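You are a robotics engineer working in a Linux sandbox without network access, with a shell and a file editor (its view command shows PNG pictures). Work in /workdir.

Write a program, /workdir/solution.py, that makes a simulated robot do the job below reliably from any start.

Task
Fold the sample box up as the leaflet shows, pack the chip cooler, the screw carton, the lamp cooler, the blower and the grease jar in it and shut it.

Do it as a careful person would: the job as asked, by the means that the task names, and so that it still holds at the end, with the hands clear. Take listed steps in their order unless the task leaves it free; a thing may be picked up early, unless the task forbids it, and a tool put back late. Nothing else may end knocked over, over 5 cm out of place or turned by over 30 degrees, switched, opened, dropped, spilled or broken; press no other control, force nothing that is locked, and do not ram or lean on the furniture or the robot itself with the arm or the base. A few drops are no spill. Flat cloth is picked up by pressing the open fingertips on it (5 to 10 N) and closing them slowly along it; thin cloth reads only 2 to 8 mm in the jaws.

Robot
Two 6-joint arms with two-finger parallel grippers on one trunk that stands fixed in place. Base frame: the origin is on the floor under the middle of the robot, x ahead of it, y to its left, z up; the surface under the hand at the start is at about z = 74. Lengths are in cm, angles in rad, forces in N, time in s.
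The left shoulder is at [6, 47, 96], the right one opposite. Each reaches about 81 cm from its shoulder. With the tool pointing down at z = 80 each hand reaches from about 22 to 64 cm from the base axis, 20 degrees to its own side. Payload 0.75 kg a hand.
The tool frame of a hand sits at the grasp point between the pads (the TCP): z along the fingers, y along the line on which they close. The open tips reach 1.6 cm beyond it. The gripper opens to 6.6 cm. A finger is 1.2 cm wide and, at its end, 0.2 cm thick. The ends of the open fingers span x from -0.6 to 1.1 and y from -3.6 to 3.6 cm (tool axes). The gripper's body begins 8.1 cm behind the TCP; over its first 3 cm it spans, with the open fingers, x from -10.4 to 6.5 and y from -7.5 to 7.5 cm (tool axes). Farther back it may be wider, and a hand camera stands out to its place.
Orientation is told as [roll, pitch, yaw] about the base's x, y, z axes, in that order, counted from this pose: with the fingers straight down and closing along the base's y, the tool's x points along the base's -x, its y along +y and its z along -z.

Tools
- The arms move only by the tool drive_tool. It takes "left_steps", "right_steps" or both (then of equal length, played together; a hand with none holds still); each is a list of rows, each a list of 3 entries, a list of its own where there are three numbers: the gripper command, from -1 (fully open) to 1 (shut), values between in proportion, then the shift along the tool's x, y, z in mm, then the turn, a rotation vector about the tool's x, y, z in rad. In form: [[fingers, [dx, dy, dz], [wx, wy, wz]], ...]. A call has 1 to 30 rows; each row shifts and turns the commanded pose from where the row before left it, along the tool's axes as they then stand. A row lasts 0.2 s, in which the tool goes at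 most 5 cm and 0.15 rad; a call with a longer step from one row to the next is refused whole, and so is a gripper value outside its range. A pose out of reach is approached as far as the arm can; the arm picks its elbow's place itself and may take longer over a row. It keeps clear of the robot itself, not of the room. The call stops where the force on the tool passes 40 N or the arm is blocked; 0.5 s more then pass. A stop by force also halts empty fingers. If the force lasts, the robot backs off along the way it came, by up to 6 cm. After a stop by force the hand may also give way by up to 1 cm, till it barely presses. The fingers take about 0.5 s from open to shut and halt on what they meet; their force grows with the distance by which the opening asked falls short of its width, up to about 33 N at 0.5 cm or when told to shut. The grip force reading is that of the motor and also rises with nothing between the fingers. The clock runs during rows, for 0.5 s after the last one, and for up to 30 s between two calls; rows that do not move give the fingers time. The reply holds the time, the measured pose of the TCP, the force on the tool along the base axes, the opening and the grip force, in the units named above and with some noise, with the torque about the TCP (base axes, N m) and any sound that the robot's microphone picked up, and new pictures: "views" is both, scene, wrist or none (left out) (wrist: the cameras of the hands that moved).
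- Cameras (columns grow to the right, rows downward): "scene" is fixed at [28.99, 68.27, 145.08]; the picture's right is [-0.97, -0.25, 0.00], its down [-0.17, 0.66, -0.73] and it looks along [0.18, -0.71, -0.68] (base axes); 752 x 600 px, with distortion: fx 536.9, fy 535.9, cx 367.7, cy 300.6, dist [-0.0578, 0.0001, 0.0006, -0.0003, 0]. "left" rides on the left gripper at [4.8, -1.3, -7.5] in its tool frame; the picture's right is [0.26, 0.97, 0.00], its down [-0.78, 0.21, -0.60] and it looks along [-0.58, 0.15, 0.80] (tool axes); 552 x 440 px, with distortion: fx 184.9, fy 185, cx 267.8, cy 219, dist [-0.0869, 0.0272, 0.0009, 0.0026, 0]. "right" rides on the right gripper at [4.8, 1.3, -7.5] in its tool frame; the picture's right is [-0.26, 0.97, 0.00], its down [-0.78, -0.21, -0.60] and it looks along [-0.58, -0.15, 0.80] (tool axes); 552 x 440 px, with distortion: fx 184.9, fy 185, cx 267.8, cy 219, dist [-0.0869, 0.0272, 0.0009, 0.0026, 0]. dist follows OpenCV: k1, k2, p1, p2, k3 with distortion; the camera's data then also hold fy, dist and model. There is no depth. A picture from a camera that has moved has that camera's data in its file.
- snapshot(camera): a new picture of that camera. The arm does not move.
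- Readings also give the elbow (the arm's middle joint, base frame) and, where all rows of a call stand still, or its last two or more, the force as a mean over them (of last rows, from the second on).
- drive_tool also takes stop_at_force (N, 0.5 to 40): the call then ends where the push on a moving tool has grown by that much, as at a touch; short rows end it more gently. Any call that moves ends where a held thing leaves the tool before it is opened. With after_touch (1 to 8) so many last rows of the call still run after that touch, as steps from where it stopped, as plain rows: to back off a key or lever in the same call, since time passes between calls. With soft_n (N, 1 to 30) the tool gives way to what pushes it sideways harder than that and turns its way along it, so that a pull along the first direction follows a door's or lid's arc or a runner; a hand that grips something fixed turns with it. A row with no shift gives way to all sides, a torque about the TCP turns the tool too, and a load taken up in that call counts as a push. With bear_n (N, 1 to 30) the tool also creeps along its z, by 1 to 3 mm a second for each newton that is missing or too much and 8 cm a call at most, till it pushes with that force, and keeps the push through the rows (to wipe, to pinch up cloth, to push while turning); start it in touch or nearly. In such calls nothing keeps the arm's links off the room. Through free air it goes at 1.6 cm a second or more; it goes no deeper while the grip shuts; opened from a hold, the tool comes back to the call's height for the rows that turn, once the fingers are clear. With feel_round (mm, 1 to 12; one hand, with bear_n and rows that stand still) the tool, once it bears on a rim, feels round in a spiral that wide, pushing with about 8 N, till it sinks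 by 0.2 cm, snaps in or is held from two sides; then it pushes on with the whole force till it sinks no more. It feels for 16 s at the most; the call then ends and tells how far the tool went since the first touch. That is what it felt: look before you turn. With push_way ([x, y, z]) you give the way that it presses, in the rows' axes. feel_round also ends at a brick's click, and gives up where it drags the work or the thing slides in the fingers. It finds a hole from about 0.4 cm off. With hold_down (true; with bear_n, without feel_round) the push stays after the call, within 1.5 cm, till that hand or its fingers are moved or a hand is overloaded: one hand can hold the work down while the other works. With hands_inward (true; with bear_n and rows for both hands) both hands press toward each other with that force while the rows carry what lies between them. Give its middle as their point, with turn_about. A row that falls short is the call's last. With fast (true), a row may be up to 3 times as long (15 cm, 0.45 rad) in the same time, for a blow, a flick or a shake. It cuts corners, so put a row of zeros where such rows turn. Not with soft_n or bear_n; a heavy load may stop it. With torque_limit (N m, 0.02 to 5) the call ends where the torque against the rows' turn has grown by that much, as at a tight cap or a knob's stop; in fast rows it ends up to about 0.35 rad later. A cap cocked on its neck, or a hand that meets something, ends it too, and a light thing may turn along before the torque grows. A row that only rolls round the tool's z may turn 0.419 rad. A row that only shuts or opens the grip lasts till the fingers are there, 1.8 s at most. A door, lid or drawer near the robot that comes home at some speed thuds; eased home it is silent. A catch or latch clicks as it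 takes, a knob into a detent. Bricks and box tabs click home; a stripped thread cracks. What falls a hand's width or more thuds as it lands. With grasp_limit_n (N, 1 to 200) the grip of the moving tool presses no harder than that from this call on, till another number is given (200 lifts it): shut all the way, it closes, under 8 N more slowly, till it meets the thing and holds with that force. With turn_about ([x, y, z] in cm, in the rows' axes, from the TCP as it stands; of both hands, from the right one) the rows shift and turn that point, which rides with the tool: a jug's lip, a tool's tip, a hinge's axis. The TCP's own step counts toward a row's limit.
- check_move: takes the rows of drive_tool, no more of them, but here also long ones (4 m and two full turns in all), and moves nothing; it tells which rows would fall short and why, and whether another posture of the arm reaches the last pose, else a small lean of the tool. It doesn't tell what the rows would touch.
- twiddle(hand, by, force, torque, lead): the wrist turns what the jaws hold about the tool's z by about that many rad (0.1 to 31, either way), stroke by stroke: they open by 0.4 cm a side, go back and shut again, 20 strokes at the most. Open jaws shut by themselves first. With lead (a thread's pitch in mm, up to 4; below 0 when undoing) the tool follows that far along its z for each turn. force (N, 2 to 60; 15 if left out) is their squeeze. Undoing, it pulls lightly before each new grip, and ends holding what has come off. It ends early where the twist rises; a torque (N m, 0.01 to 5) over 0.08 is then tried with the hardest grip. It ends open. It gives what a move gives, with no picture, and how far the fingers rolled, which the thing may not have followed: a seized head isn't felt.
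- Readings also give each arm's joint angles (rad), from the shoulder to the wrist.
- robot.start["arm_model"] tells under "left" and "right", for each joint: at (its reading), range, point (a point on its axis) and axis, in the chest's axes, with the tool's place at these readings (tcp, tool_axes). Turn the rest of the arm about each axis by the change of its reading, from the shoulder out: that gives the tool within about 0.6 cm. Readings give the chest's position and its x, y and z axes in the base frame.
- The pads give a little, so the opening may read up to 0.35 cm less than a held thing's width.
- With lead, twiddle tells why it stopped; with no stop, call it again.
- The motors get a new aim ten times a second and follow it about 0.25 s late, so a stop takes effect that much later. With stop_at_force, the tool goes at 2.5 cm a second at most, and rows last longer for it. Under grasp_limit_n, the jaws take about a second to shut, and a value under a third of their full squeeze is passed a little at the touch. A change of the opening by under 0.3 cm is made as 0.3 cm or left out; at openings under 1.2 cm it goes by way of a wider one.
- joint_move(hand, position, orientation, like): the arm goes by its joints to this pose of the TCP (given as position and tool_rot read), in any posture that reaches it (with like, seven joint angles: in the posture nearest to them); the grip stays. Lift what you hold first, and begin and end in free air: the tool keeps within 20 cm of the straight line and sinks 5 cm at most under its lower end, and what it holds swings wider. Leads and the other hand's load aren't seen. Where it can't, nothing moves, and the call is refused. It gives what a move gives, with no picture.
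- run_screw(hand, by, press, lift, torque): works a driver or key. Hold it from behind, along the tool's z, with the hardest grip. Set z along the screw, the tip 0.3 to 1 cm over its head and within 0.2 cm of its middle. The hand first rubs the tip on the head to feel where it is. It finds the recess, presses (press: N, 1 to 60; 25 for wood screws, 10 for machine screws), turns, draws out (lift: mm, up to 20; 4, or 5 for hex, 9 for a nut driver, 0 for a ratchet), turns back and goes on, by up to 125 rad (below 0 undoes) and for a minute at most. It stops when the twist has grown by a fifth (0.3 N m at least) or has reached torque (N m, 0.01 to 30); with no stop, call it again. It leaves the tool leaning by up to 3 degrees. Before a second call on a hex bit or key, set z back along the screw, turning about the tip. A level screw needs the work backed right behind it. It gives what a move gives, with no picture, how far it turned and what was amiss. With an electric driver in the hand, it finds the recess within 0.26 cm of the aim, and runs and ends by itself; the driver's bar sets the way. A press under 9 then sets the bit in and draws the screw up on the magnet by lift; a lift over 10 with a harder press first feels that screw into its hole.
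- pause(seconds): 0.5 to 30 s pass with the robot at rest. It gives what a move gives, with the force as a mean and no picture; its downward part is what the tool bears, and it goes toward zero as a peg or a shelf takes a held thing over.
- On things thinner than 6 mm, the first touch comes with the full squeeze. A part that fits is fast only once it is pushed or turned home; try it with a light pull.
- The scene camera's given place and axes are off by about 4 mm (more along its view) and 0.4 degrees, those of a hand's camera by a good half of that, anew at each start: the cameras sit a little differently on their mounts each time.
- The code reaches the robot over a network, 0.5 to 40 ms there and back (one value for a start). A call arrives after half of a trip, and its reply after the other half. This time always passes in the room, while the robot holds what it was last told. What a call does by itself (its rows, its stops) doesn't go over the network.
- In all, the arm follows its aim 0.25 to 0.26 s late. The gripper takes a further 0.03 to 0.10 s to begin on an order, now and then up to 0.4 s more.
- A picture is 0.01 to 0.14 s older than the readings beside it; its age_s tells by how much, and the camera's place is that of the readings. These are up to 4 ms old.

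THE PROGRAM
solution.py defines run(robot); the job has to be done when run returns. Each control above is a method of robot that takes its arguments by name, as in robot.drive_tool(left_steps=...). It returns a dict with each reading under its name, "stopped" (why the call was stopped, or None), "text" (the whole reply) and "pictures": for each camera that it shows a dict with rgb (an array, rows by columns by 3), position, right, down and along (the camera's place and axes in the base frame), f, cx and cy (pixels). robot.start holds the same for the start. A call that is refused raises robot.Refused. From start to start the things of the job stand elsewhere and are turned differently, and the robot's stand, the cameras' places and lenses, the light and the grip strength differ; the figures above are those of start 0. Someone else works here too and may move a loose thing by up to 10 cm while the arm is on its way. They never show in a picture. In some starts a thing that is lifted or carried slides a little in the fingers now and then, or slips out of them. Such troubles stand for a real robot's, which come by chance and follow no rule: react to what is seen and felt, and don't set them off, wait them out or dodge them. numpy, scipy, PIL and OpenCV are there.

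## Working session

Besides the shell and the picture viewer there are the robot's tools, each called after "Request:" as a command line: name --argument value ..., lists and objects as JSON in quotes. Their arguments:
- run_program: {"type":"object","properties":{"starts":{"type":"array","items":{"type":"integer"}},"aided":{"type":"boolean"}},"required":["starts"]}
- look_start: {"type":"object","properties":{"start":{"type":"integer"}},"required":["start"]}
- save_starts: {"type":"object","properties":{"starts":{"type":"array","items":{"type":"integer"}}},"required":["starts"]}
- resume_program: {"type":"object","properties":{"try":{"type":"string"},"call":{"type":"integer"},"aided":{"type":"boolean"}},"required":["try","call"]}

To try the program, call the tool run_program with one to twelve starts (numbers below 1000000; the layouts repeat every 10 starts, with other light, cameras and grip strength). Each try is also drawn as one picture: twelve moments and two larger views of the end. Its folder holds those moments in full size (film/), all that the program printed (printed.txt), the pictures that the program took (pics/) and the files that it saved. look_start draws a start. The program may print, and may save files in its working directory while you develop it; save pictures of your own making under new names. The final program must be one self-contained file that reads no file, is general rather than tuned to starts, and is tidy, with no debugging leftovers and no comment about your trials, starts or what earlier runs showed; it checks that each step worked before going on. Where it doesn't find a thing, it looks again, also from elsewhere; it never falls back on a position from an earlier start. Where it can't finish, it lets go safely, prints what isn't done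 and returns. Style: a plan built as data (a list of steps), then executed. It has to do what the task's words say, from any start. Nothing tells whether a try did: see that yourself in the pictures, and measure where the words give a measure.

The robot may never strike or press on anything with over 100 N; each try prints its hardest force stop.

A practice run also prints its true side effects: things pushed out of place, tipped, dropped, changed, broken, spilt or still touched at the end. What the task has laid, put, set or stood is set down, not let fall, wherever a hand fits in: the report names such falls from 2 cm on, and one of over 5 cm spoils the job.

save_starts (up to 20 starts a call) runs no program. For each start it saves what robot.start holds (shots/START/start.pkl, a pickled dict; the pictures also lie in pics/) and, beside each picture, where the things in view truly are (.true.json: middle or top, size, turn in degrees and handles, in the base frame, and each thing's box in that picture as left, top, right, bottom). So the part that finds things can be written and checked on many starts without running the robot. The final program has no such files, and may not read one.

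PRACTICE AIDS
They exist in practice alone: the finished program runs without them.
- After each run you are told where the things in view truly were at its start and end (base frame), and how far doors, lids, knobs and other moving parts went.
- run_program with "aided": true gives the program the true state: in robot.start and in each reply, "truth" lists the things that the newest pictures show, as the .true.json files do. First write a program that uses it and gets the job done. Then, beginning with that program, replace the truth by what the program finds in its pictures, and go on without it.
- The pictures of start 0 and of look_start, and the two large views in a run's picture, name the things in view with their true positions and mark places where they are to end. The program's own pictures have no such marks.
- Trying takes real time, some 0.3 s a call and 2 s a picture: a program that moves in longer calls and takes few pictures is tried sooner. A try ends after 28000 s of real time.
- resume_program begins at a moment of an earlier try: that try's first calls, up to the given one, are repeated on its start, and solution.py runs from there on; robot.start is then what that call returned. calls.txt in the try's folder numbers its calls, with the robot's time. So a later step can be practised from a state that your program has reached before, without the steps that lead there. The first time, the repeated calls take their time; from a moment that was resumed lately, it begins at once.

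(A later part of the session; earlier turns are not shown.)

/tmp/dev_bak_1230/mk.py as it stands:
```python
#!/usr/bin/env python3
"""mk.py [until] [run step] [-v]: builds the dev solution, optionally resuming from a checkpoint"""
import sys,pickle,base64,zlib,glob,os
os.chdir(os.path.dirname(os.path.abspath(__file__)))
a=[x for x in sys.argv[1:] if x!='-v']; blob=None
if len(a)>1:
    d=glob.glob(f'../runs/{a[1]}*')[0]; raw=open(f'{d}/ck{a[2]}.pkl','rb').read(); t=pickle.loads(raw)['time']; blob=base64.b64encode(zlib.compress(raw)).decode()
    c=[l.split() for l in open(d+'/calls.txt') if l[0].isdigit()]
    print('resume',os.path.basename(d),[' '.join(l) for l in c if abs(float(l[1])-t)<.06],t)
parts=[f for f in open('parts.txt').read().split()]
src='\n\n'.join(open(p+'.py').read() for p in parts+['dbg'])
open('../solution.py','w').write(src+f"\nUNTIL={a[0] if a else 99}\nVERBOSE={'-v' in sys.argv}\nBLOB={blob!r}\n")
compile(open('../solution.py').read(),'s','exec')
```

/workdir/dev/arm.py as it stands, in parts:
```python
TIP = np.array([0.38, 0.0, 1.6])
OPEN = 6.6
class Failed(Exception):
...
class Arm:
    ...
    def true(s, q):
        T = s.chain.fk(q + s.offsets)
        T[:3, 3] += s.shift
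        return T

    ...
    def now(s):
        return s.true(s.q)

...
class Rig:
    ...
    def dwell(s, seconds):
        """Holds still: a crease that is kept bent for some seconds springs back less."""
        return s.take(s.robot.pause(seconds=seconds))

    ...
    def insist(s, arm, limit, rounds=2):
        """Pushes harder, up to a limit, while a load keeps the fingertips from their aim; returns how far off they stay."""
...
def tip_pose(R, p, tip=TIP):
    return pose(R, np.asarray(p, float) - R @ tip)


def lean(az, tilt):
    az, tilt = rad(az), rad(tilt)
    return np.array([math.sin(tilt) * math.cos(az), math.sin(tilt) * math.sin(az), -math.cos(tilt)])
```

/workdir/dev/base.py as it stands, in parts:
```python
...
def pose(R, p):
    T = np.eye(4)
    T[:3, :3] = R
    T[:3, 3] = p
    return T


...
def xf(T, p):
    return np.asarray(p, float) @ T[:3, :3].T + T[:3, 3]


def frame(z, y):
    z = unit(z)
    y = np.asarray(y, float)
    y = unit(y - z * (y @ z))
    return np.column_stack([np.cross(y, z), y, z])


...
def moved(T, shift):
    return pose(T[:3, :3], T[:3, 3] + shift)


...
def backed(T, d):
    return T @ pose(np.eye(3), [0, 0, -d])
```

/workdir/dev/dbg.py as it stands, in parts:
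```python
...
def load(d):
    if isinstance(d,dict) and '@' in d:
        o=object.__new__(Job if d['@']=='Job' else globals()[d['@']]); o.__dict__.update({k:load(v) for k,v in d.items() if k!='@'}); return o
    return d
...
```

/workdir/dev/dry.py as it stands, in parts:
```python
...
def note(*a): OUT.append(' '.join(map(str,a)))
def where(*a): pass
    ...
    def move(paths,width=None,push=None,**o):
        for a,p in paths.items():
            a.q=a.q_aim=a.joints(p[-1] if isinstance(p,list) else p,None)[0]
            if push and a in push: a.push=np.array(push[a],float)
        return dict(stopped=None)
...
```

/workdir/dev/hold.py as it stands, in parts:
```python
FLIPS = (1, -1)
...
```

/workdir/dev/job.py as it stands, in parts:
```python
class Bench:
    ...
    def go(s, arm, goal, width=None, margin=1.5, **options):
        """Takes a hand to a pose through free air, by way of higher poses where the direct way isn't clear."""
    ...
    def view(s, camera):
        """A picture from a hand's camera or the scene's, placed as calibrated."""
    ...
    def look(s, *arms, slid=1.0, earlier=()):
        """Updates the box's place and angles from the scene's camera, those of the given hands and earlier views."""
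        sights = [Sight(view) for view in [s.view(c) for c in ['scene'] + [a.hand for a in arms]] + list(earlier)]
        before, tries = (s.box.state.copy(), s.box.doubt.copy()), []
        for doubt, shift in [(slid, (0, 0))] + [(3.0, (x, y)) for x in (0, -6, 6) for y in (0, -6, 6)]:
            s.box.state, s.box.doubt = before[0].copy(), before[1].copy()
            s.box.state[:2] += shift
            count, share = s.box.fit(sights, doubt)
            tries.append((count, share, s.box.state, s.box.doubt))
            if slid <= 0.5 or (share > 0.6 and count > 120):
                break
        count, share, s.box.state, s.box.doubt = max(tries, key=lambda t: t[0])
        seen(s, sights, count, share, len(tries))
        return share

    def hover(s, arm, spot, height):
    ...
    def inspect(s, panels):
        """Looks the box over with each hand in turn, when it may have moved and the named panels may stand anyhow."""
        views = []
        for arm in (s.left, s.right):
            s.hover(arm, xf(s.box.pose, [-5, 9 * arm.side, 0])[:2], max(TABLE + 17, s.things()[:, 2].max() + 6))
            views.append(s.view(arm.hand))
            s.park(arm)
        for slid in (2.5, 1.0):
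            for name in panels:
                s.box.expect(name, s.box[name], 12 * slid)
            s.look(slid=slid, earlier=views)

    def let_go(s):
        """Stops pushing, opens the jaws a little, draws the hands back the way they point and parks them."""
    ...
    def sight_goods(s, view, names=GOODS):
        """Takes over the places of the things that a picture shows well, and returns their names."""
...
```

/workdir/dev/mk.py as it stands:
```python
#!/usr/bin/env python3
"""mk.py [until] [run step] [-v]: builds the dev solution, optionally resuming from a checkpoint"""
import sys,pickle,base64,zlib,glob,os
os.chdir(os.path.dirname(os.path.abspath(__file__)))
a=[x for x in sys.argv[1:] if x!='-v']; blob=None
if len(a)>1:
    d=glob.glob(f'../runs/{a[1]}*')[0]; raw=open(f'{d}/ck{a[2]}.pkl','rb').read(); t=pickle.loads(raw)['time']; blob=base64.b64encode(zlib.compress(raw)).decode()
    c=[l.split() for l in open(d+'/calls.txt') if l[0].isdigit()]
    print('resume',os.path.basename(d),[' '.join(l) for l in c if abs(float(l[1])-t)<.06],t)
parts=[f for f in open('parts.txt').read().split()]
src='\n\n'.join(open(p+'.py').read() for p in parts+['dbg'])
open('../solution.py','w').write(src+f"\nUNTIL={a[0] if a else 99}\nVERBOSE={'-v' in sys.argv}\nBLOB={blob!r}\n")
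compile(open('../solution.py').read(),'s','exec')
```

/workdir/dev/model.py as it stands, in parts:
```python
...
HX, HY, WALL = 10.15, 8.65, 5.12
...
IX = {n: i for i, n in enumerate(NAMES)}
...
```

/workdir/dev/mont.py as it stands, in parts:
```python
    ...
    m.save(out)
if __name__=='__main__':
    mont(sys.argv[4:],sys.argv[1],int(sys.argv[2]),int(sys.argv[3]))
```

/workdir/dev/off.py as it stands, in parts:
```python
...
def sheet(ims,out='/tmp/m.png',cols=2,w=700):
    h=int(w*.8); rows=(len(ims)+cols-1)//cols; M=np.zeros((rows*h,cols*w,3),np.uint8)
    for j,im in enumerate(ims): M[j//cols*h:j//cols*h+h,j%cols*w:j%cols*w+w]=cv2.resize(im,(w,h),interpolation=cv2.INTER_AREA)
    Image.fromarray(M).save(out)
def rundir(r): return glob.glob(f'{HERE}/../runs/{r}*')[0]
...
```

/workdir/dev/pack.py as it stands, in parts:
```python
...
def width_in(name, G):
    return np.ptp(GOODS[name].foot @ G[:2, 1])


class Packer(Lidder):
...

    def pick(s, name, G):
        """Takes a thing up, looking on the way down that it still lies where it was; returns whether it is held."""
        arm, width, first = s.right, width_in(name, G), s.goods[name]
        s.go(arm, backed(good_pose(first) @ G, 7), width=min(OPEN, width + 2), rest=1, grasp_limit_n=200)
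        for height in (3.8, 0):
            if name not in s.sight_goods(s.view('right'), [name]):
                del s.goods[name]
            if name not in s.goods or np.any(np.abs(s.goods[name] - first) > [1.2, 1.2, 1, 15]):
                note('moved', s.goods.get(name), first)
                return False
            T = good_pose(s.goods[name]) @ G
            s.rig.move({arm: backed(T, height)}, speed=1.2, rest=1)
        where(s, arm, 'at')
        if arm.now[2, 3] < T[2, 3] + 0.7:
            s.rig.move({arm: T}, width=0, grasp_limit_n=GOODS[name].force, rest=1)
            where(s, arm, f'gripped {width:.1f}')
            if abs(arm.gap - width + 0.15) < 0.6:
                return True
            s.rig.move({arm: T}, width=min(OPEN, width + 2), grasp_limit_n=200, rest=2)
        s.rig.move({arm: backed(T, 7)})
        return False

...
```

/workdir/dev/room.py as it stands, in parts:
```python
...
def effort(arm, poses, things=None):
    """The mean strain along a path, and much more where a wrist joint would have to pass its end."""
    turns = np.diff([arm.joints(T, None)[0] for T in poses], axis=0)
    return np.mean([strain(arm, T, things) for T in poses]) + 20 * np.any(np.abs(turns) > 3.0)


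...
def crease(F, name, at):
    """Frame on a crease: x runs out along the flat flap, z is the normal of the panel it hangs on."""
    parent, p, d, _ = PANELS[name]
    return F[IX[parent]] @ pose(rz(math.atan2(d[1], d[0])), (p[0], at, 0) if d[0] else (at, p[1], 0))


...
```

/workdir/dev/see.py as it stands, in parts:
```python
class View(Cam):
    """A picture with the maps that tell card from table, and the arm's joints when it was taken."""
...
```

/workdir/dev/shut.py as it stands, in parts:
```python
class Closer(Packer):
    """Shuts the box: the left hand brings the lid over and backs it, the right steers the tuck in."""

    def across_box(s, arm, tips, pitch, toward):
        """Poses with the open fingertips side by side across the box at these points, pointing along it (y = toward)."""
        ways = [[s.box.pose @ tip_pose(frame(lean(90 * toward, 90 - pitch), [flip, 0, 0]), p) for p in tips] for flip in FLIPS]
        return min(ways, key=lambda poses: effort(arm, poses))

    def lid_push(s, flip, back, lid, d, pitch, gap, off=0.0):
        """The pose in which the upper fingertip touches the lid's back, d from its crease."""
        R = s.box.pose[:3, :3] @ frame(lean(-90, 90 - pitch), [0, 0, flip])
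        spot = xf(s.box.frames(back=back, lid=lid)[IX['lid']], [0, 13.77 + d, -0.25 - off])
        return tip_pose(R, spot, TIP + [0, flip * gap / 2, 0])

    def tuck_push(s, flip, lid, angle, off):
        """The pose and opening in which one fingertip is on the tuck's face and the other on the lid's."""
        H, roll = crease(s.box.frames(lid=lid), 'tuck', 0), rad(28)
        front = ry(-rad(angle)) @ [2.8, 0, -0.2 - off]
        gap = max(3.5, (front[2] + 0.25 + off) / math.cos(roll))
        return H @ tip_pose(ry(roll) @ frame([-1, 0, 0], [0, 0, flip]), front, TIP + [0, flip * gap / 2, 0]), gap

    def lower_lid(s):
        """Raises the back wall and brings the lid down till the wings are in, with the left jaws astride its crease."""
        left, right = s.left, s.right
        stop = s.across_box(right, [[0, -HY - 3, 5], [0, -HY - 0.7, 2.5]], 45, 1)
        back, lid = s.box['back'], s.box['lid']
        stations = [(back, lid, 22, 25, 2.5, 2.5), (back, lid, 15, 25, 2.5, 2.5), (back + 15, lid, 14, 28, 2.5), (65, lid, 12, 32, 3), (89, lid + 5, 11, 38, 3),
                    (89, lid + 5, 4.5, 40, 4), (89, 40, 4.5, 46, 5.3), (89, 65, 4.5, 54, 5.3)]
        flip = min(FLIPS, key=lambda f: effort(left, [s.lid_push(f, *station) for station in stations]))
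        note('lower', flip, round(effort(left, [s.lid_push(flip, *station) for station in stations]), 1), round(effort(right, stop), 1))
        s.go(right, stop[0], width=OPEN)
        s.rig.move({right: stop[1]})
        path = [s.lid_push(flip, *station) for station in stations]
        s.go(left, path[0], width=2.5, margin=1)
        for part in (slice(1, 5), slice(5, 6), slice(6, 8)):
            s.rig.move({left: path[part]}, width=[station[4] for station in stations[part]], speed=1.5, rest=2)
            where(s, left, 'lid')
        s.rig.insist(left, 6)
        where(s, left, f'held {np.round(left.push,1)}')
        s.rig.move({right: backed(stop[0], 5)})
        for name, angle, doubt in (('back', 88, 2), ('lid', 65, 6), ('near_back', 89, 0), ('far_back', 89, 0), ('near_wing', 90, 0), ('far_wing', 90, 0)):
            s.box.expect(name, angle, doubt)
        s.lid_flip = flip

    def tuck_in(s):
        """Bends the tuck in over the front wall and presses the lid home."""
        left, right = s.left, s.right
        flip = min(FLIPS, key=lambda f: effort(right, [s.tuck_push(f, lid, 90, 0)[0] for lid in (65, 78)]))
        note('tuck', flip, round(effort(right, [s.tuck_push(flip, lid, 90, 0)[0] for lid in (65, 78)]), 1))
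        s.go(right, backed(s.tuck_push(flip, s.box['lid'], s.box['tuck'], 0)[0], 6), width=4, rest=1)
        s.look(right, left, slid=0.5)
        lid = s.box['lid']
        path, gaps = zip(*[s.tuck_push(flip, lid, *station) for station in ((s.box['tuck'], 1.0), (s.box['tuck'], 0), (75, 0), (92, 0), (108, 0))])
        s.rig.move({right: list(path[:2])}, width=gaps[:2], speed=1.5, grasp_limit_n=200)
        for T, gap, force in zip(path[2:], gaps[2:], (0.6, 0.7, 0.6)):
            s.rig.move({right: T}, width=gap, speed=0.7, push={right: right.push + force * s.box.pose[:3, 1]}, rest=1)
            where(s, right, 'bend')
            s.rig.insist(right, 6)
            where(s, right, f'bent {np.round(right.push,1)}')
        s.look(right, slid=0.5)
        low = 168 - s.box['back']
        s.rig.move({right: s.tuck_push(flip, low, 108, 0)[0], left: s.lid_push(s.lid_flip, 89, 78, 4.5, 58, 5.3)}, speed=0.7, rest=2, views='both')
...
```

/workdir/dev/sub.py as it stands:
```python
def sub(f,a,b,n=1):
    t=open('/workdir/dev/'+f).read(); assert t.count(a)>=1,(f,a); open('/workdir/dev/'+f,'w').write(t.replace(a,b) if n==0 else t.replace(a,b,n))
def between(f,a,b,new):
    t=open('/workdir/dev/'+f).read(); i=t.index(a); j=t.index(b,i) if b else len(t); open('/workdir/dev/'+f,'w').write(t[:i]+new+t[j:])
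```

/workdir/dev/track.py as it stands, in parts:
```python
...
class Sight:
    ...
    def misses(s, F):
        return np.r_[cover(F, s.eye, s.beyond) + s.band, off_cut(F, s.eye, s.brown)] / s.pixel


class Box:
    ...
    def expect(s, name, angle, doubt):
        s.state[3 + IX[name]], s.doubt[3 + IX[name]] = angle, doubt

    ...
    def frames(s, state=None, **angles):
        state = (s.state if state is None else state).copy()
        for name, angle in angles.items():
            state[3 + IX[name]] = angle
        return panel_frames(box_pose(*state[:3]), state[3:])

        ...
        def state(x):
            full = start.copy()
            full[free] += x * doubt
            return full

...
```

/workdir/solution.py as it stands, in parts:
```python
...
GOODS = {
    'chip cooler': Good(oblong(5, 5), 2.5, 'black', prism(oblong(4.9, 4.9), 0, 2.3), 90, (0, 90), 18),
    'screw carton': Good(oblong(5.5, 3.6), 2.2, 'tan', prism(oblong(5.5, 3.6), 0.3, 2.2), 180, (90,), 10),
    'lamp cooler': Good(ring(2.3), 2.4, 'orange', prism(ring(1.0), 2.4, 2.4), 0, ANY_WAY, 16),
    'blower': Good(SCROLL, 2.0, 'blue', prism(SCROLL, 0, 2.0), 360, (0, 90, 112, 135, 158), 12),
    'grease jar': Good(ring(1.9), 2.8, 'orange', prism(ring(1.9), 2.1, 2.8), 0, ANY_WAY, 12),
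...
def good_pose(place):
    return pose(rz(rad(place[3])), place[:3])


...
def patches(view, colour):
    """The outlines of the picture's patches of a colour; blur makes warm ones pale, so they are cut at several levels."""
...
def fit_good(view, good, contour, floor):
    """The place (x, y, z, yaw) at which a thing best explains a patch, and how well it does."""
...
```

```bash
cd /workdir/runs/102_start2/pics; ls | grep png | awk -F_ '$1>458 && $1<480' | tr '\n' ' '; cat > /tmp/a2.py <<'E'
import sys; sys.path.insert(0,'/workdir/dev')
from off import *
def pic(run,name):
    p=json.load(open(f'{rundir(run)}/pics/{name}.json')); p['rgb']=np.array(Image.open(f'{rundir(run)}/pics/{name}.png').convert('RGB')); return View(p)
if __name__=='__main__':
  ims=[]
  for n in sys.argv[3:]:
    v=pic(sys.argv[1],n); print(n,[ (None if f[0] is None else np.round(f[0],1),round(f[1],2)) for f in [fit_good(v,GOODS[sys.argv[2]],c,lambda p:74) for c in patches(v,GOODS[sys.argv[2]].colour)]]); ims.append(v.rgb)
  sheet(ims,w=552)
E
python /tmp/a2.py 102_start2 'lamp cooler' 472_right 474_right
```

```text
459_right.png 460_scene.png 462_right.png 464_right.png 474_right.png 475_scene.png 476_scene.png 478_right.png Traceback (most recent call last):
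  File "/tmp/a2.py", line 8, in <module>
    v=pic(sys.argv[1],n); print(n,[ (None if f[0] is None else np.round(f[0],1),round(f[1],2)) for f in [fit_good(v,GOODS[sys.argv[2]],c,lambda p:74) for c in patches(v,GOODS[sys.argv[2]].colour)]]); ims.append(v.rgb)
  File "/tmp/a2.py", line 4, in pic
    p=json.load(open(f'{rundir(run)}/pics/{name}.json')); p['rgb']=np.array(Image.open(f'{rundir(run)}/pics/{name}.png').convert('RGB')); return View(p)
                ~~~~^^^^^^^^^^^^^^^^^^^^^^^^^^^^^^^^^^^
FileNotFoundError: [Errno 2] No such file or directory: '/workdir/dev/../runs/102_start2/pics/472_right.json'
```

```bash
cd /workdir/runs/102_start2/pics; ls | grep png | awk -F_ '$1>476 && $1<496' | tr '\n' ' '; python /tmp/a2.py 102_start2 'lamp cooler' 462_right 464_right 478_right 474_right
```

```text
478_right.png 480_right.png 481_scene.png 482_scene.png 484_right.png 486_right.png 487_scene.png 488_scene.png 490_right.png 492_right.png 493_scene.png 494_scene.png 462_right [(array([ 47.9, -22.5,  74. ,   0. ]), 0.95), (None, 0.0), (array([ 47.9, -22.6,  74. ,   0. ]), 0.93), (None, 0.0), (array([ 47.9, -22.6,  74. ,   0. ]), 0.81), (None, 0.0)]
464_right [(array([ 57.9, -34.1,  74. ,   0. ]), 0.34), (array([ 47.8, -22.5,  74. ,   0. ]), 0.65), (array([ 57.9, -34.1,  74. ,   0. ]), 0.34), (array([ 47.8, -22.5,  74. ,   0. ]), 0.63), (array([ 57.7, -33.8,  74. ,   0. ]), 0.33), (array([ 47.8, -22.6,  74. ,   0. ]), 0.59)]
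478_right [(None, 0.0), (None, 0.0), (None, 0.0)]
474_right [(array([ 50.8, -24. ,  74. ,   0. ]), 0.5), (array([ 50.6, -24. ,  74. ,   0. ]), 0.44), (None, 0.0)]
```

View /tmp/m.png

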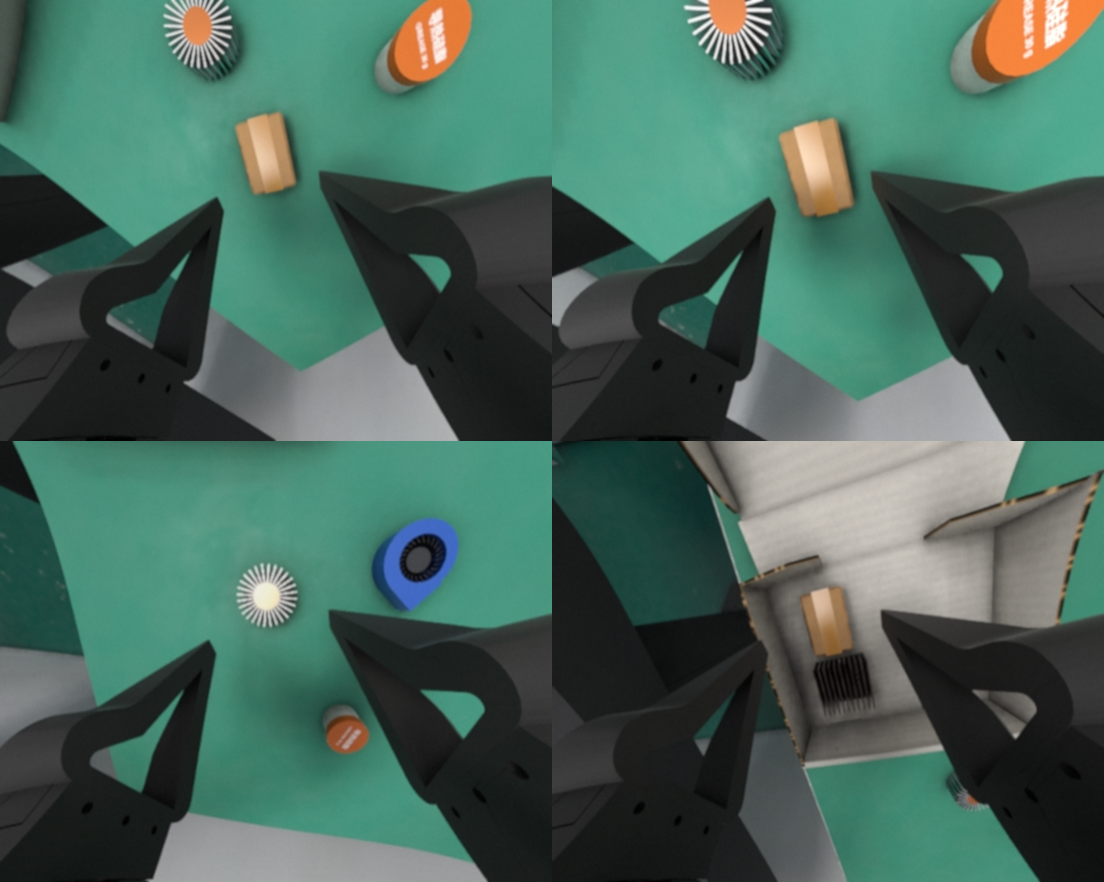

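```bash
cd /tmp; cat > /tmp/a3.py <<'E'
from a2 import *
v=pic('102_start2','478_right'); print(v.rgb[154,250:286:2].T); 
ims=[]
for st in (1,2,4,5,7,8):
  for f in sorted(glob.glob(rundir(f'102_start{st}')+'/pics/*_right.png')):
    n=os.path.basename(f)[:-4]; p=json.load(open(f[:-3]+'json'))
    t=[t for t in json.load(open(f'/workdir/shots/{st}/pics/000_scene.true.json')) if t['name']=='lamp cooler'] if 0 else None
E
python /tmp/a3.py; python - <<'E'
from PIL import Image
Image.open('/workdir/runs/102_start2/pics/478_right.png').crop((218,110,318,200)).resize((500,450),Image.LANCZOS).save('/tmp/m.png')
E
ls /workdir/shots/2 /workdir/shots/2/pics; head -c 500 /workdir/shots/2/pics/*scene.true.json
```

```text
[[199 214 235 239 239 238 238 239 238 238 238 239 240 238 229 183 143 127]
 [195 207 229 237 237 236 236 237 236 236 234 234 232 229 218 175 139 123]
 [191 199 216 221 220 217 215 213 210 207 203 201 198 193 188 161 135 121]]
/workdir/shots/2:
pics
start.pkl

/workdir/shots/2/pics:
000_left.json
000_left.png
000_left.true.json
000_right.json
000_right.png
000_right.true.json
000_scene.json
000_scene.png
000_scene.true.json
{"time_s": 0.0, "things": [{"name": "sample box", "centre": [45.5, 3.9, 74.1], "size": [20.3, 17.3, 0.3], "yaw": 0.0, "tilt": 0, "foot_top_z": [74.0, 74.3], "box": [344, 290, 485, 390]}, {"name": "chip cooler", "centre": [34.9, -27.6, 75.2], "size": [5.0, 5.0, 2.5], "yaw": -71.0, "tilt": 0, "foot_top_z": [74.0, 76.5], "box": [501, 235, 529, 260]}, {"name": "sample box inside", "top": [45.5, 4.0, 74.3], "size": [17.6, 13.6], "yaw": 0.0}, {"name": "screw carton", "centre": [46.1, -31.2, 75.1], "si
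```

```bash
cd /workdir/dev; cp shut.py old/shut_102.py; python - <<'E'
from sub import *
between('shut.py','    def lid_push(s','    def tuck_push(s','''    def lid_push(s, flip, back, lid, d, pitch, gap, off=0.0):
        """The pose in which the upper fingertip touches the lid's back d from its crease, or, below zero, the back wall."""
        R = s.box.pose[:3, :3] @ frame(lean(-90, 90 - pitch), [0, 0, flip])
        spot = xf(s.box.frames(back=back, lid=lid)[IX['lid' if d > 0 else 'back']], [0, HY + WALL + d, -0.25 - off])
        return tip_pose(R, spot, TIP + [0, flip * gap / 2, 0])

    def guide_lid(s, flip, stations, speed=1.5):
        s.rig.move({s.left: [s.lid_push(flip, *station) for station in stations]}, width=[station[4] for station in stations], speed=speed, rest=2)
        where(s, s.left, 'lid')

''')
between('shut.py','    def lower_lid(s',None,'''    def lower_lid(s):
        """Raises the back wall and brings the lid down till the wings are in, with the left jaws astride its crease."""
        left, right = s.left, s.right
        stop = s.across_box(right, [[0, -HY - 3, 5], [0, -HY - 0.7, 2.5]], 45, 1)
        back, lid = s.box['back'], s.box['lid']
        if back + lid < 70:
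            rise = [(back, lid, 22, 25, 2.5, 2.5), (back, lid, 15, 25, 2.5, 2.5), (back + 15, lid, 14, 28, 2.5), (65, lid, 12, 32, 3), (89, lid + 5, 11, 38, 3)]
        else:
            rise = [(back, lid, -0.8, 28, 0, 4), (back, lid, -0.8, 28, 0), (70, lid, -0.8, 32, 0), (91, lid, -0.8, 36, 0), (91, lid + 5, 0.8, 38, 0)]
        sink = [(89, lid + 5, 4.5, 40, 4), (89, max(40, lid + 5), 4.5, 46, 6.1), (89, 65, 4.5, 54, 6.1), LID_HELD]
        flip = min(FLIPS, key=lambda f: effort(left, [s.lid_push(f, *station) for station in rise + sink]))
        note('lower', flip, round(effort(left, [s.lid_push(flip, *station) for station in rise + sink]), 1), round(effort(right, stop), 1))
        s.go(right, stop[0], width=OPEN)
        s.rig.move({right: stop[1]})
        s.go(left, s.lid_push(flip, *rise[0]), width=rise[0][4], margin=1, grasp_limit_n=200)
        for stations in (rise[1:], sink[:1], sink[1:3], sink[3:]):
            s.guide_lid(flip, stations)
        s.rig.move({right: backed(stop[0], 5)})
        for name in ('near_back', 'far_back', 'near_wing', 'far_wing'):
            s.box.expect(name, 90, 0)
        return flip

    def expect_lid(s, tuck, doubt):
        s.box.expect('back', 88, 3)
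        s.box.expect('lid', 63, 6)
        s.box.expect('tuck', tuck, doubt)

    def bend_tuck(s, flip):
        """Bends the tuck past a right angle, and returns whether it is seen to be so."""
        right, lid, tuck = s.right, s.box['lid'], s.box['tuck']
        path, gaps = zip(*[s.tuck_push(flip, lid, *station) for station in ((tuck, 1.0), (tuck, 0), (max(tuck, 75), 0), (92, 0), (108, 0))])
        s.rig.move({right: list(path[:2])}, width=gaps[:2], speed=1.5, grasp_limit_n=200)
        for T, gap in zip(path[2:], gaps[2:]):
            s.rig.move({right: T}, width=gap, speed=0.7, push={right: right.push + 0.65 * s.box.pose[:3, 1]}, rest=1)
            s.rig.insist(right, 6)
            where(s, right, f'bent {np.round(right.push,1)}')
        s.expect_lid(100, 25)
        s.look(right, slid=0.5)
        return s.box['tuck'] > 88

    def press_home(s, flip, lid_flip):
        """Steers the bent tuck in behind the front wall and presses the lid down; returns whether it went all the way."""
        left, right = s.left, s.right
        s.rig.move({right: s.tuck_push(flip, 168 - s.box['back'], 108, 0)[0], left: s.lid_push(lid_flip, 89, 78, 4.5, 58, 5.3)}, speed=0.7, rest=2)
        where(s, right, 'entered')
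        s.rig.move({right: backed(right.aim, 6), left: s.lid_push(lid_flip, 89, 88, 4.5, 62, 5.3)}, push={right: [0, 0, 0]}, speed=1.5, rest=2)
        where(s, left, 'down')
        s.box.expect('lid', 88, 4)
        s.box.expect('tuck', 90, 4)
        above, on = s.across_box(right, [[0, -6, WALL + h] for h in (5, 0.5)], 65, 1)
        s.go(right, above, width=OPEN)
        s.rig.move({right: on}, speed=1.0)
        s.rig.move({right: [on] * 2}, push={right: [0, 0, -8]}, rest=2)
        s.rig.dwell(10)
        home = right.now[2, 3] < on[2, 3] + 0.1
        where(s, right, 'pressed')
        s.rig.move({right: above}, push={right: [0, 0, 0]})
        return home

    def tuck_in(s, lid_flip):
        """Gets the tuck in, starting again from the half-shut lid as long as it misses."""
        left, right = s.left, s.right
        flip = min(FLIPS, key=lambda f: effort(right, [s.tuck_push(f, lid, 90, 0)[0] for lid in (65, 78)]))
        note('tuck', flip, round(effort(right, [s.tuck_push(flip, lid, 90, 0)[0] for lid in (65, 78)]), 1))
        s.expect_lid(s.box['tuck'], 10)
        for attempt in range(5):
            s.go(right, backed(s.tuck_push(flip, s.box['lid'], s.box['tuck'], 0)[0], 6), width=4, rest=1)
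            s.look(right, left, slid=0.5)
            if s.bend_tuck(flip) and s.press_home(flip, lid_flip):
                return
            s.rig.move({right: backed(right.aim, 7)}, push={right: [0, 0, 0]})
            s.guide_lid(lid_flip, [LID_HELD])
            s.expect_lid(55, 20)
        raise Failed('the tuck does not go in')

    def shut(s):
        """Shuts the lid, and sees that it stays shut when the hands have gone."""
        for attempt in range(3):
            if s.box['back'] > 82 and s.box['back'] + s.box['lid'] > 174:
                return
            s.tuck_in(s.lower_lid())
            s.let_go()
            s.inspect(['back', 'lid', 'tuck'])
        raise Failed('the lid does not stay shut')
''')
sub('shut.py','class Closer(Packer):','LID_HELD = (89, 65, 4.5, 54, 5.3)\n\n\nclass Closer(Packer):')
between('pack.py','    def pick(s','        where(s, arm, \'at\')','''    def pick(s, name, G):
        """Takes a thing up, looking on the way down that it still lies where it was; returns whether it is held."""
        arm, width, first = s.right, width_in(name, G), s.goods[name]
        for aside in ([0, 0, 0], [-4, 0, 2], [0, 4, 2], [0, -4, 2]):
            s.go(arm, moved(backed(good_pose(first) @ G, 7), aside), width=min(OPEN, width + 2), rest=1, grasp_limit_n=200)
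            if s.sight_goods(s.view('right'), [name]):
                break
        else:
            del s.goods[name]
            return False
        for height in (3.8, 0):
            if np.any(np.abs(s.goods[name] - first) > [1.2, 1.2, 1, 15]):
                note('moved', s.goods.get(name), first)
                return False
            T = good_pose(s.goods[name]) @ G
            s.rig.move({arm: backed(T, height)}, speed=1.2, rest=1)
            if height:
                s.sight_goods(s.view('right'), [name])
''')
E
./mk.py 99 102_start2 22
```

```text
resume 102_start2 ['624 1057.4 s drive_tool', '625 1057.4 s snapshot'] 1057.4
```

Request:
resume_program --try "102_start2" --call 625 --aided true

```text
start 2: the program ran to its end; ended at 1238 s after 87 calls; force stops 3, the hardest at 49 N; side effects: none; picture: runs/103_start2/film.png
truly, at the start (base frame, cm): sample box middle [45.5, 3.9, 74.1], turned 0.0 degrees; chip cooler middle [34.9, -27.6, 75.2], turned -71.0 degrees; sample box inside top [45.5, 4.0, 74.3], turned 0.0 degrees; screw carton middle [46.1, -31.2, 75.1], turned -122.0 degrees; lamp cooler middle [48.9, -22.2, 75.2], turned -76.0 degrees; blower middle [59.6, -18.5, 75.0], turned -126.0 degrees; grease jar middle [57.7, -33.8, 75.4], turned -109.0 degrees; sample box left side middle [32.8, 3.9, 74.1], turned to 0.0 degrees (shut 90.0, open 0.0); sample box left back ear middle [32.9, 15.1, 74.1], turned to 0.0 degrees (shut 90.0, open 0.0); sample box left front ear middle [32.8, -7.4, 74.1], turned to -0.0 degrees (shut 90.0, open 0.0); sample box back wall middle [45.6, 15.1, 74.1], turned to -0.0 degrees (shut 90.0, open 0.0); sample box front wall middle [45.5, -7.4, 74.1], turned to -0.0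 degrees (shut 90.0, open 0.0); sample box wall top middle [45.5, -10.3, 74.1], turned to -0.0 degrees (shut 90.0, open 0.0); sample box inner wall middle [45.5, -13.1, 74.1], turned to -0.0 degrees (shut 90.0, open 0.0); sample box left lid wing middle [33.9, 26.1, 74.1], turned to 0.0 degrees (shut 90.0, open 0.0); sample box right side middle [58.2, 3.8, 74.1], turned to 0.0 degrees (shut 90.0, open 0.0)
truly, at the end (base frame, cm): sample box middle [41.0, -1.4, 74.1], turned 0.0 degrees; chip cooler middle [36.3, -4.0, 75.5], turned 0.0 degrees; sample box inside top [41.0, -1.3, 74.3], turned 0.0 degrees; screw carton middle [36.1, 2.4, 75.4], turned -90.0 degrees; lamp cooler middle [46.5, -4.3, 75.5], turned -61.0 degrees; blower middle [46.2, 2.6, 75.3], turned -136.0 degrees; grease jar middle [41.3, -1.1, 75.7], turned -62.0 degrees; sample box lid flap middle [41.0, 13.9, 94.4], turned to 63.4 degrees (shut 90.0, open 0.0); sample box lid middle [41.0, 13.3, 85.2], turned to 37.1 degrees (shut 90.0, open 0.0); sample box left lid wing middle [31.4, 11.5, 86.0], turned to 92.8 degrees (shut 90.0, open 0.0); sample box right lid wing middle [50.6, 11.5, 86.0], turned to 93.0 degrees (shut 90.0, open 0.0); sample box wall top middle [41.1, -9.8, 79.3], turned to 78.5 degrees (shut 90.0, open 0.0); sample box front wall middle [41.1, -10.1, 76.7], turned to 89.6 degrees (shut 90.0, open 0.0); sample box inner wall middle [41.1, -9.4, 76.9], turned to 100.6 degrees (shut 90.0, open 0.0); sample box back wall middle [41.0, 9.2, 75.7], turned to 37.9 degrees (shut 90.0, open 0.0); sample box left back ear middle [33.7, 7.1, 76.7], turned to 85.8 degrees (shut 90.0, open 0.0)
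truly, parts that move: sample box left side turns from 90 (shut) to 0 (open) degrees: 0 at the start, 0 to 140.8 on the way, 89.8 at the end; sample box left back ear turns from 90 (shut) to 0 (open) degrees: 0 at the start, -10.1 to 165.2 on the way, 85.8 at the end; sample box left front ear turns from 90 (shut) to 0 (open) degrees: -0 at the start, -9.9 to 167.1 on the way, 89.6 at the end; sample box back wall turns from 90 (shut) to 0 (open) degrees: -0 at the start, -1.8 to 89 on the way, 37.9 at the end; sample box front wall turns from 90 (shut) to 0 (open) degrees: -0 at the start, -0 to 90.6 on the way, 89.6 at the end; sample box wall top turns from 90 (shut) to 0 (open) degrees: -0 at the start, -0 to 79.9 on the way, 78.5 at the end; sample box inner wall turns from 90 (shut) to 0 (open) degrees: -0 at the start, -0 to 125.7 on the way, 100.6 at the end; sample box left lid wing turns from 90 (shut) to 0 (open) degrees: 0 at the start, -0.3 to 156.3 on the way, 92.8 at the end
FAILED 22 a hand was stopped on its way
```

```bash
cd /workdir/dev; W=170 ./nn 103 22 | head -30;  grep -A8 "^63[0-4] " ../runs/103_start2/calls.txt | head -12
```

```text
1057 == 22 shut
1057 lower -1 0.0 0.0
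1073 lid l tip[0. 5.6 14.] err[0. 0. -0.1] gap3.07 g0.1 F[-9. 9. 2.] n90 f89 K19 L45 nW93 fW94 T60 [41. -1.8 0.] 
1075 lid l tip[0.1 8.6 8.] err[0.1 0.1 0.1] gap4.11 g0.8 F[0. 1. 6.] n90 f89 K71 L54 nW93 fW94 T60 [41. -1.7 0.] 
1077 lid l tip[0.1 7.1 6.] err[0.1 -0.2 0.5] gap6.14 g1.1 F[-8. 8. 6.] n90 f89 K84 L68 nW93 fW94 T59 [41. -1.7 0.] 
1078 lid l tip[0.1 6.8 5.9] err[0.1 -0.1 0.2] gap5.38 g1.5 F[-11. 9. 5.] n90 f89 K88 L65 nW93 fW94 T59 [41. -1.7 0.] 
1079 tuck 1 81.8
1084 look0 534 0.97 K89 L64 nW90 fW90 T59 | d[0.2 0. 0.4] n90 f89 K89 L64 nW93 fW93 T59
1088 bent [3.3 4.3 -2.6] r tip[-0.2 -6.3 11.8] err[-0.2 -0. -0.] gap3.43 g1.0 F[-9. -10. 4.] n90 f89 K89 L63 nW93 fW93 T76 [41. -1.7 0.] 
1089 bent [3.3 4.9 -2.6] r tip[-0.1 -5.7 11.3] err[-0.1 -0.1 0.1] gap3.43 g0.7 F[-11. -13. 3.] n90 f89 K89 L63 nW93 fW93 T91 [41. -1.7 0.] 
1090 bent [3.3 5.6 -2.6] r tip[0.1 -5.1 11.] err[0.1 -0.2 0.] gap3.43 g1.3 F[-10. -13. 4.] n90 f89 K89 L64 nW93 fW93 T105 [41. -1.7 0.] 
1090 look1 375 0.97 K88 L65 nW90 fW90 T107 | d[0.3 -0.1 0.4] n90 f89 K89 L64 nW93 fW93 T105
1090 ODD drive_tool {'right hand out of reach, approached as far as the arm can': 'row 2 (row 2: joint 6 at its end (1 is at the shoulder); short by 0.6 cm and 0.035 rad)
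1092 SETBACK a hand was stopped on its way
1124 look2 319 0.72 K38 L66 nW90 fW90 T61 | d[0.3 -0.1 0.5] n90 f89 K38 L37 nW93 fW93 T64
1124 look3 314 0.73 K38 L67 nW90 fW90 T61 | d[0.3 -0.1 0.5] n90 f89 K38 L37 nW93 fW93 T64
1124 lower -1 4.2 0.0
1131 STOP drive_tool row 19 (left hand): the force on the tool passed its limit [-2. 0. 4.] [-5. -2. 0.]
1137 SETBACK a hand was stopped on its way
1166 look#4 491 0.87 x3 [41.3 -1.7 0.] K34 L40 nW90 fW90 T65 | d[0.2 -0.1 0.] n90 f89 K38 L37 nW93 fW93 T63
1166 look5 495 0.87 K35 L40 nW90 fW90 T64 | d[0.2 -0. 0.1] n90 f89 K38 L37 nW93 fW93 T63
1166 lower -1 4.7 0.0
1174 STOP drive_tool row 19 (left hand): the force on the tool passed its limit [-1. -1. 5.] [-3. -2. 1.]
1180 SETBACK a hand was stopped on its way
1209 look6 470 0.86 K34 L41 nW90 fW90 T65 | d[0.3 -0. -0.] n90 f89 K38 L37 nW93 fW93 T63
1209 look7 489 0.87 K35 L40 nW90 fW90 T65 | d[0.3 -0. -0.] n90 f89 K38 L37 nW93 fW93 T63
1209 lower -1 4.8 0.0
1217 STOP drive_tool row 19 (left hand): the force on the tool passed its limit [0. 0. 4.] [-3. -2. 1.]
1223 SETBACK a hand was stopped on its way
630 1067.5 s drive_tool
631 1073.2 s drive_tool
632 1075.2 s drive_tool
633 1076.7 s drive_tool
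634 1077.8 s drive_tool
635 1079.4 s drive_tool
636 1083.6 s drive_tool
637 1083.7 s snapshot
638 1083.8 s snapshot
639 1083.8 s snapshot
640 1085.9 s drive_tool
641 1087.0 s drive_tool
```

```bash
cd /workdir/dev; python - <<'E'
from sub import *
sub('shut.py','''        flip = min(FLIPS, key=lambda f: effort(right, [s.tuck_push(f, lid, 90, 0)[0] for lid in (65, 78)]))
        note('tuck', flip, round(effort(right, [s.tuck_push(flip, lid, 90, 0)[0] for lid in (65, 78)]), 1))
        s.expect_lid(s.box['tuck'], 10)
''','''        s.expect_lid(s.box['tuck'], 10)
        flip = min(FLIPS, key=lambda f: effort(right, [s.tuck_push(f, lid, 90, 0)[0] for lid in (65, 78)]))
        note('tuck', flip, round(effort(right, [s.tuck_push(flip, lid, 90, 0)[0] for lid in (65, 78)]), 1))
''')
sub('shut.py','''        if back + lid < 70:''','''        if back + lid < 60:''')
sub('shut.py','''[(back, lid, -0.8, 28, 0, 4), (back, lid, -0.8, 28, 0), (70, lid, -0.8, 32, 0), (91, lid, -0.8, 36, 0), (91, lid + 5, 0.8, 38, 0)]''',
'''[(back, lid, 3, 36, 0, 4), (back, lid, 2.5, 36, 0), (62, lid + 5, 2, 35, 0), (62, lid, 0.1, 34, 0), (64, lid, -0.8, 34, 0),
                    (91, lid, -0.8, 36, 0), (91, lid + 5, 0.8, 38, 0)]''')
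sub('job.py','''        for slid in (2.5, 1.0):
            for name in panels:
                s.box.expect(name, s.box[name], 12 * slid)
            s.look(slid=slid, earlier=views)
''','''        before, tries = s.box.state.copy(), []
        for sprung in (1.0, 0.6, 0.35):
            s.box.state = before.copy()
            for name in panels:
                s.box.expect(name, sprung * s.box[name], 20)
            tries.append((s.look(slid=2.0, earlier=views), s.box.state))
        s.box.state = max(tries, key=lambda t: t[0])[1]
        for name in panels:
            s.box.expect(name, s.box[name], 12)
        s.look(earlier=views)
''')
sub('job.py',"        return share\n","        return count\n")
sub('job.py','''those of the given hands and earlier views."""''','''the given hands' and earlier views; returns how well they agree."""''')
E
grep -n "= s.look\|s.look(.*) [<>]" *.py; ./mk.py 99 102_start2 22
```

```text
resume 102_start2 ['624 1057.4 s drive_tool', '625 1057.4 s snapshot'] 1057.4
```

```bash
cd /workdir/dev; cat > exp.py <<'E'
_ph=Closer.press_home; _tk=Closer.tuck_in; N=[0,0]
def tk(s,f):
    N[0]+=1
    if N[0]==1:
        s.expect_lid(60,5); s.guide_lid(f,[(89,80,4.5,58,5.3)]); s.rig.dwell(10); raise Failed('test')
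    return _tk(s,f)
Closer.tuck_in=tk
_bt=Closer.bend_tuck
def bt(s,f):
    N[1]+=1
    if N[1]==1: s.rig.move({s.right:backed(s.right.aim,3)}); s.guide_lid(-1,[(89,88,4.5,62,5.3)]); s.rig.dwell(5); return False
    return _bt(s,f)
Closer.bend_tuck=bt
E
sed -i 's/shut plan/shut exp plan/' parts.txt; ./mk.py 99 102_start2 22; cp parts.main parts.txt
```

```text
resume 102_start2 ['624 1057.4 s drive_tool', '625 1057.4 s snapshot'] 1057.4
```

Request:
resume_program --try "102_start2" --call 625 --aided true

```text
start 2: the program ran to its end; ended at 1218 s after 78 calls; force stops 0; side effects: none; picture: runs/104_start2/film.png
truly, at the start (base frame, cm): sample box middle [45.5, 3.9, 74.1], turned 0.0 degrees; chip cooler middle [34.9, -27.6, 75.2], turned -71.0 degrees; sample box inside top [45.5, 4.0, 74.3], turned 0.0 degrees; screw carton middle [46.1, -31.2, 75.1], turned -122.0 degrees; lamp cooler middle [48.9, -22.2, 75.2], turned -76.0 degrees; blower middle [59.6, -18.5, 75.0], turned -126.0 degrees; grease jar middle [57.7, -33.8, 75.4], turned -109.0 degrees; sample box left side middle [32.8, 3.9, 74.1], turned to 0.0 degrees (shut 90.0, open 0.0); sample box left back ear middle [32.9, 15.1, 74.1], turned to 0.0 degrees (shut 90.0, open 0.0); sample box left front ear middle [32.8, -7.4, 74.1], turned to -0.0 degrees (shut 90.0, open 0.0); sample box back wall middle [45.6, 15.1, 74.1], turned to -0.0 degrees (shut 90.0, open 0.0); sample box front wall middle [45.5, -7.4, 74.1], turned to -0.0 degrees (shut 90.0, open 0.0); sample box wall top middle [45.5, -10.3, 74.1], turned to -0.0 degrees (shut 90.0, open 0.0); sample box inner wall middle [45.5, -13.1, 74.1], turned to -0.0 degrees (shut 90.0, open 0.0); sample box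 left lid wing middle [33.9, 26.1, 74.1], turned to 0.0 degrees (shut 90.0, open 0.0); sample box right side middle [58.2, 3.8, 74.1], turned to 0.0 degrees (shut 90.0, open 0.0)
truly, at the end (base frame, cm): sample box middle [41.0, -1.6, 74.1], turned 1.0 degrees; sample box inside top [41.0, -1.4, 74.3], turned 1.0 degrees; sample box wall top middle [41.1, -9.9, 79.3], turned to 78.4 degrees (shut 90.0, open 0.0); sample box left front ear middle [33.9, -10.0, 76.7], turned to 89.6 degrees (shut 90.0, open 0.0); sample box front wall middle [41.1, -10.2, 76.7], turned to 89.6 degrees (shut 90.0, open 0.0); sample box inner wall middle [41.1, -9.5, 76.9], turned to 100.6 degrees (shut 90.0, open 0.0); sample box back wall middle [40.9, 7.1, 76.7], turned to 89.6 degrees (shut 90.0, open 0.0)
truly, parts that move: sample box left side turns from 90 (shut) to 0 (open) degrees: 0 at the start, 0 to 89.8 on the way, 89.8 at the end; sample box left back ear turns from 90 (shut) to 0 (open) degrees: 0 at the start, 0 to 90 on the way, 89.6 at the end; sample box left front ear turns from 90 (shut) to 0 (open) degrees: -0 at the start, -0 to 89.6 on the way, 89.6 at the end; sample box back wall turns from 90 (shut) to 0 (open) degrees: -0 at the start, -0 to 90.5 on the way, 89.6 at the end; sample box front wall turns from 90 (shut) to 0 (open) degrees: -0 at the start, -0 to 89.6 on the way, 89.6 at the end; sample box wall top turns from 90 (shut) to 0 (open) degrees: -0 at the start, -0 to 78.5 on the way, 78.4 at the end; sample box inner wall turns from 90 (shut) to 0 (open) degrees: -0 at the start, -0 to 100.6 on the way, 100.6 at the end; sample box left lid wing turns from 90 (shut) to 0 (open) degrees: 0 at the start, 0 to 92.9 on the way, 91.9 at the end
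```

```bash
cd /workdir/dev; W=150 ./nn 104 22 | sed 's/n[89][09] f[89][09] //' | head -70
```

```text
1057 == 22 shut
1057 lower -1 0.0 0.0
1073 lid l tip[0. 5.6 14.1] err[0. 0.1 -0.] gap3.04 g0.1 F[-9. 10. 2.] K74 L44 nW93 fW94 T60 [41. -1.8 1.] 
1076 lid l tip[0.2 8.7 7.9] err[0.2 0.2 0.] gap4.11 g1.0 F[-2. 0. 5.] K71 L54 nW93 fW94 T60 [41. -1.7 1.] 
1077 lid l tip[0.1 7.1 5.9] err[0.1 -0.2 0.4] gap6.14 g1.3 F[-9. 8. 6.] K84 L68 nW93 fW94 T59 [41. -1.7 1.] 
1078 lid l tip[0.1 6.9 5.9] err[0.1 -0. 0.2] gap5.38 g0.8 F[-9. 9. 4.] K86 L67 nW93 fW94 T59 [41. -1.7 1.] 
1081 lid l tip[0.2 6.5 5.3] err[0.2 -0.1 0.5] gap5.38 g1.7 F[-5. 4. 6.] K90 L72 nW93 fW93 T59 [41. -1.7 1.] 
1092 SETBACK test
1119 look0 354 0.70 K59 L39 nW90 fW90 T53 | d[0.3 -0.1 -0.6] K49 L42 nW93 fW93 T59
1119 look1 358 0.71 K59 L39 nW90 fW90 T53 | d[0.3 -0.1 -0.6] K49 L42 nW93 fW93 T59
1119 look2 377 0.75 K59 L32 nW90 fW90 T25 | d[0.3 -0.1 -0.5] K49 L42 nW93 fW93 T59
1119 look3 385 0.75 K59 L32 nW90 fW90 T26 | d[0.3 -0.1 -0.6] K49 L42 nW93 fW93 T59
1119 lower -1 0.0 0.0
1135 lid l tip[-0.1 8.5 5.8] err[-0.1 0.2 -0.1] gap0.0 g25.9 F[-0. 3. -7.] K88 L43 nW93 fW93 T59 [41. -1.8 1.] 
1136 lid l tip[-0. 7.6 7.4] err[-0. 0. -0.] gap4.03 g0.2 F[-2. 3. -7.] K83 L48 nW93 fW93 T59 [41. -1.8 1.] 
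1138 lid l tip[0.1 7.1 5.8] err[0.1 -0.2 0.3] gap6.14 g0.4 F[-2. 2. 6.] K85 L68 nW93 fW93 T59 [41. -1.8 0.] 
1139 lid l tip[0. 7. 5.8] err[0. 0.1 0.1] gap5.36 g0.3 F[-9. 9. 3.] K85 L69 nW93 fW93 T59 [41. -1.8 0.] 
1140 tuck -1 0.0
1146 look4 363 0.95 K87 L68 nW90 fW90 T58 | d[0.3 0.1 0.5] K86 L68 nW92 fW92 T59
1149 lid l tip[0.1 6.4 4.8] err[0.1 -0.2 0.4] gap5.38 g1.0 F[-10. 9. 4.] K88 L83 nW92 fW92 T59 [41. -1.8 0.] 
1157 lid l tip[0.1 7. 5.9] err[0.1 0.1 0.1] gap5.33 g0.1 F[12. -9. -5.] K85 L68 nW92 fW92 T59 [41. -1.8 0.] 
1159 look5 446 0.96 K85 L67 nW90 fW90 T59 | d[0.2 0.1 0.7] K85 L68 nW92 fW92 T59
1162 bent [-0. 0.6 0.] r tip[-0.1 -6.1 11.6] err[-0.1 -0.1 0.] gap3.41 g0.5 F[-10. -11. 4.] K84 L69 nW92 fW92 T72 [41. -1.8 0.] 
1164 bent [-0. 1.3 0.] r tip[-0.1 -5.4 11.2] err[-0.1 -0. 0.1] gap3.43 g0.8 F[-10. -12. 3.] K84 L68 nW92 fW92 T90 [41. -1.8 0.] 
1165 bent [-0. 1.9 0.] r tip[0.1 -4.8 10.9] err[0.1 -0.1 0.1] gap3.43 g0.9 F[-11. -13. 5.] K84 L68 nW92 fW92 T103 [41. -1.7 0.] 
1165 look6 319 0.95 K84 L68 nW90 fW90 T104 | d[0.3 -0. 0.4] K84 L68 nW92 fW92 T103
1168 entered r tip[0.2 -5.6 7.2] err[0.2 0. 0.2] gap3.43 g0.5 F[4. -0. 4.] K86 L81 nW92 fW92 T109 [41. -1.5 1.] 
1169 down l tip[0.1 6.6 4.9] err[0.1 -0. 0.5] gap5.33 g0.1 F[-10. 12. 7.] K89 L81 nW92 fW92 T95 [41. -1.5 1.] 
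1187 pressed r tip[-0.5 -6.3 4.9] err[-0.5 -0.3 -0.7] gap6.6 g0.1 F[-0. -1. 6.] K90 L93 nW92 fW92 T88 [41. -1.6 1.] 
1216 look7 386 0.95 K89 L89 nW90 fW90 T90 | d[0.3 0.1 -0.6] K90 L93 nW92 fW92 T87
1216 look8 389 0.95 K90 L88 nW90 fW90 T71 | d[0.3 0.1 -0.6] K90 L93 nW92 fW92 T87
1216 look9 284 0.65 K78 L-3 nW90 fW90 T6 | d[0.3 -0. -0.6] K90 L93 nW92 fW92 T87
1216 look10 403 0.96 K90 L89 nW90 fW90 T71 | d[0.3 0.1 -0.5] K90 L93 nW92 fW92 T87
```

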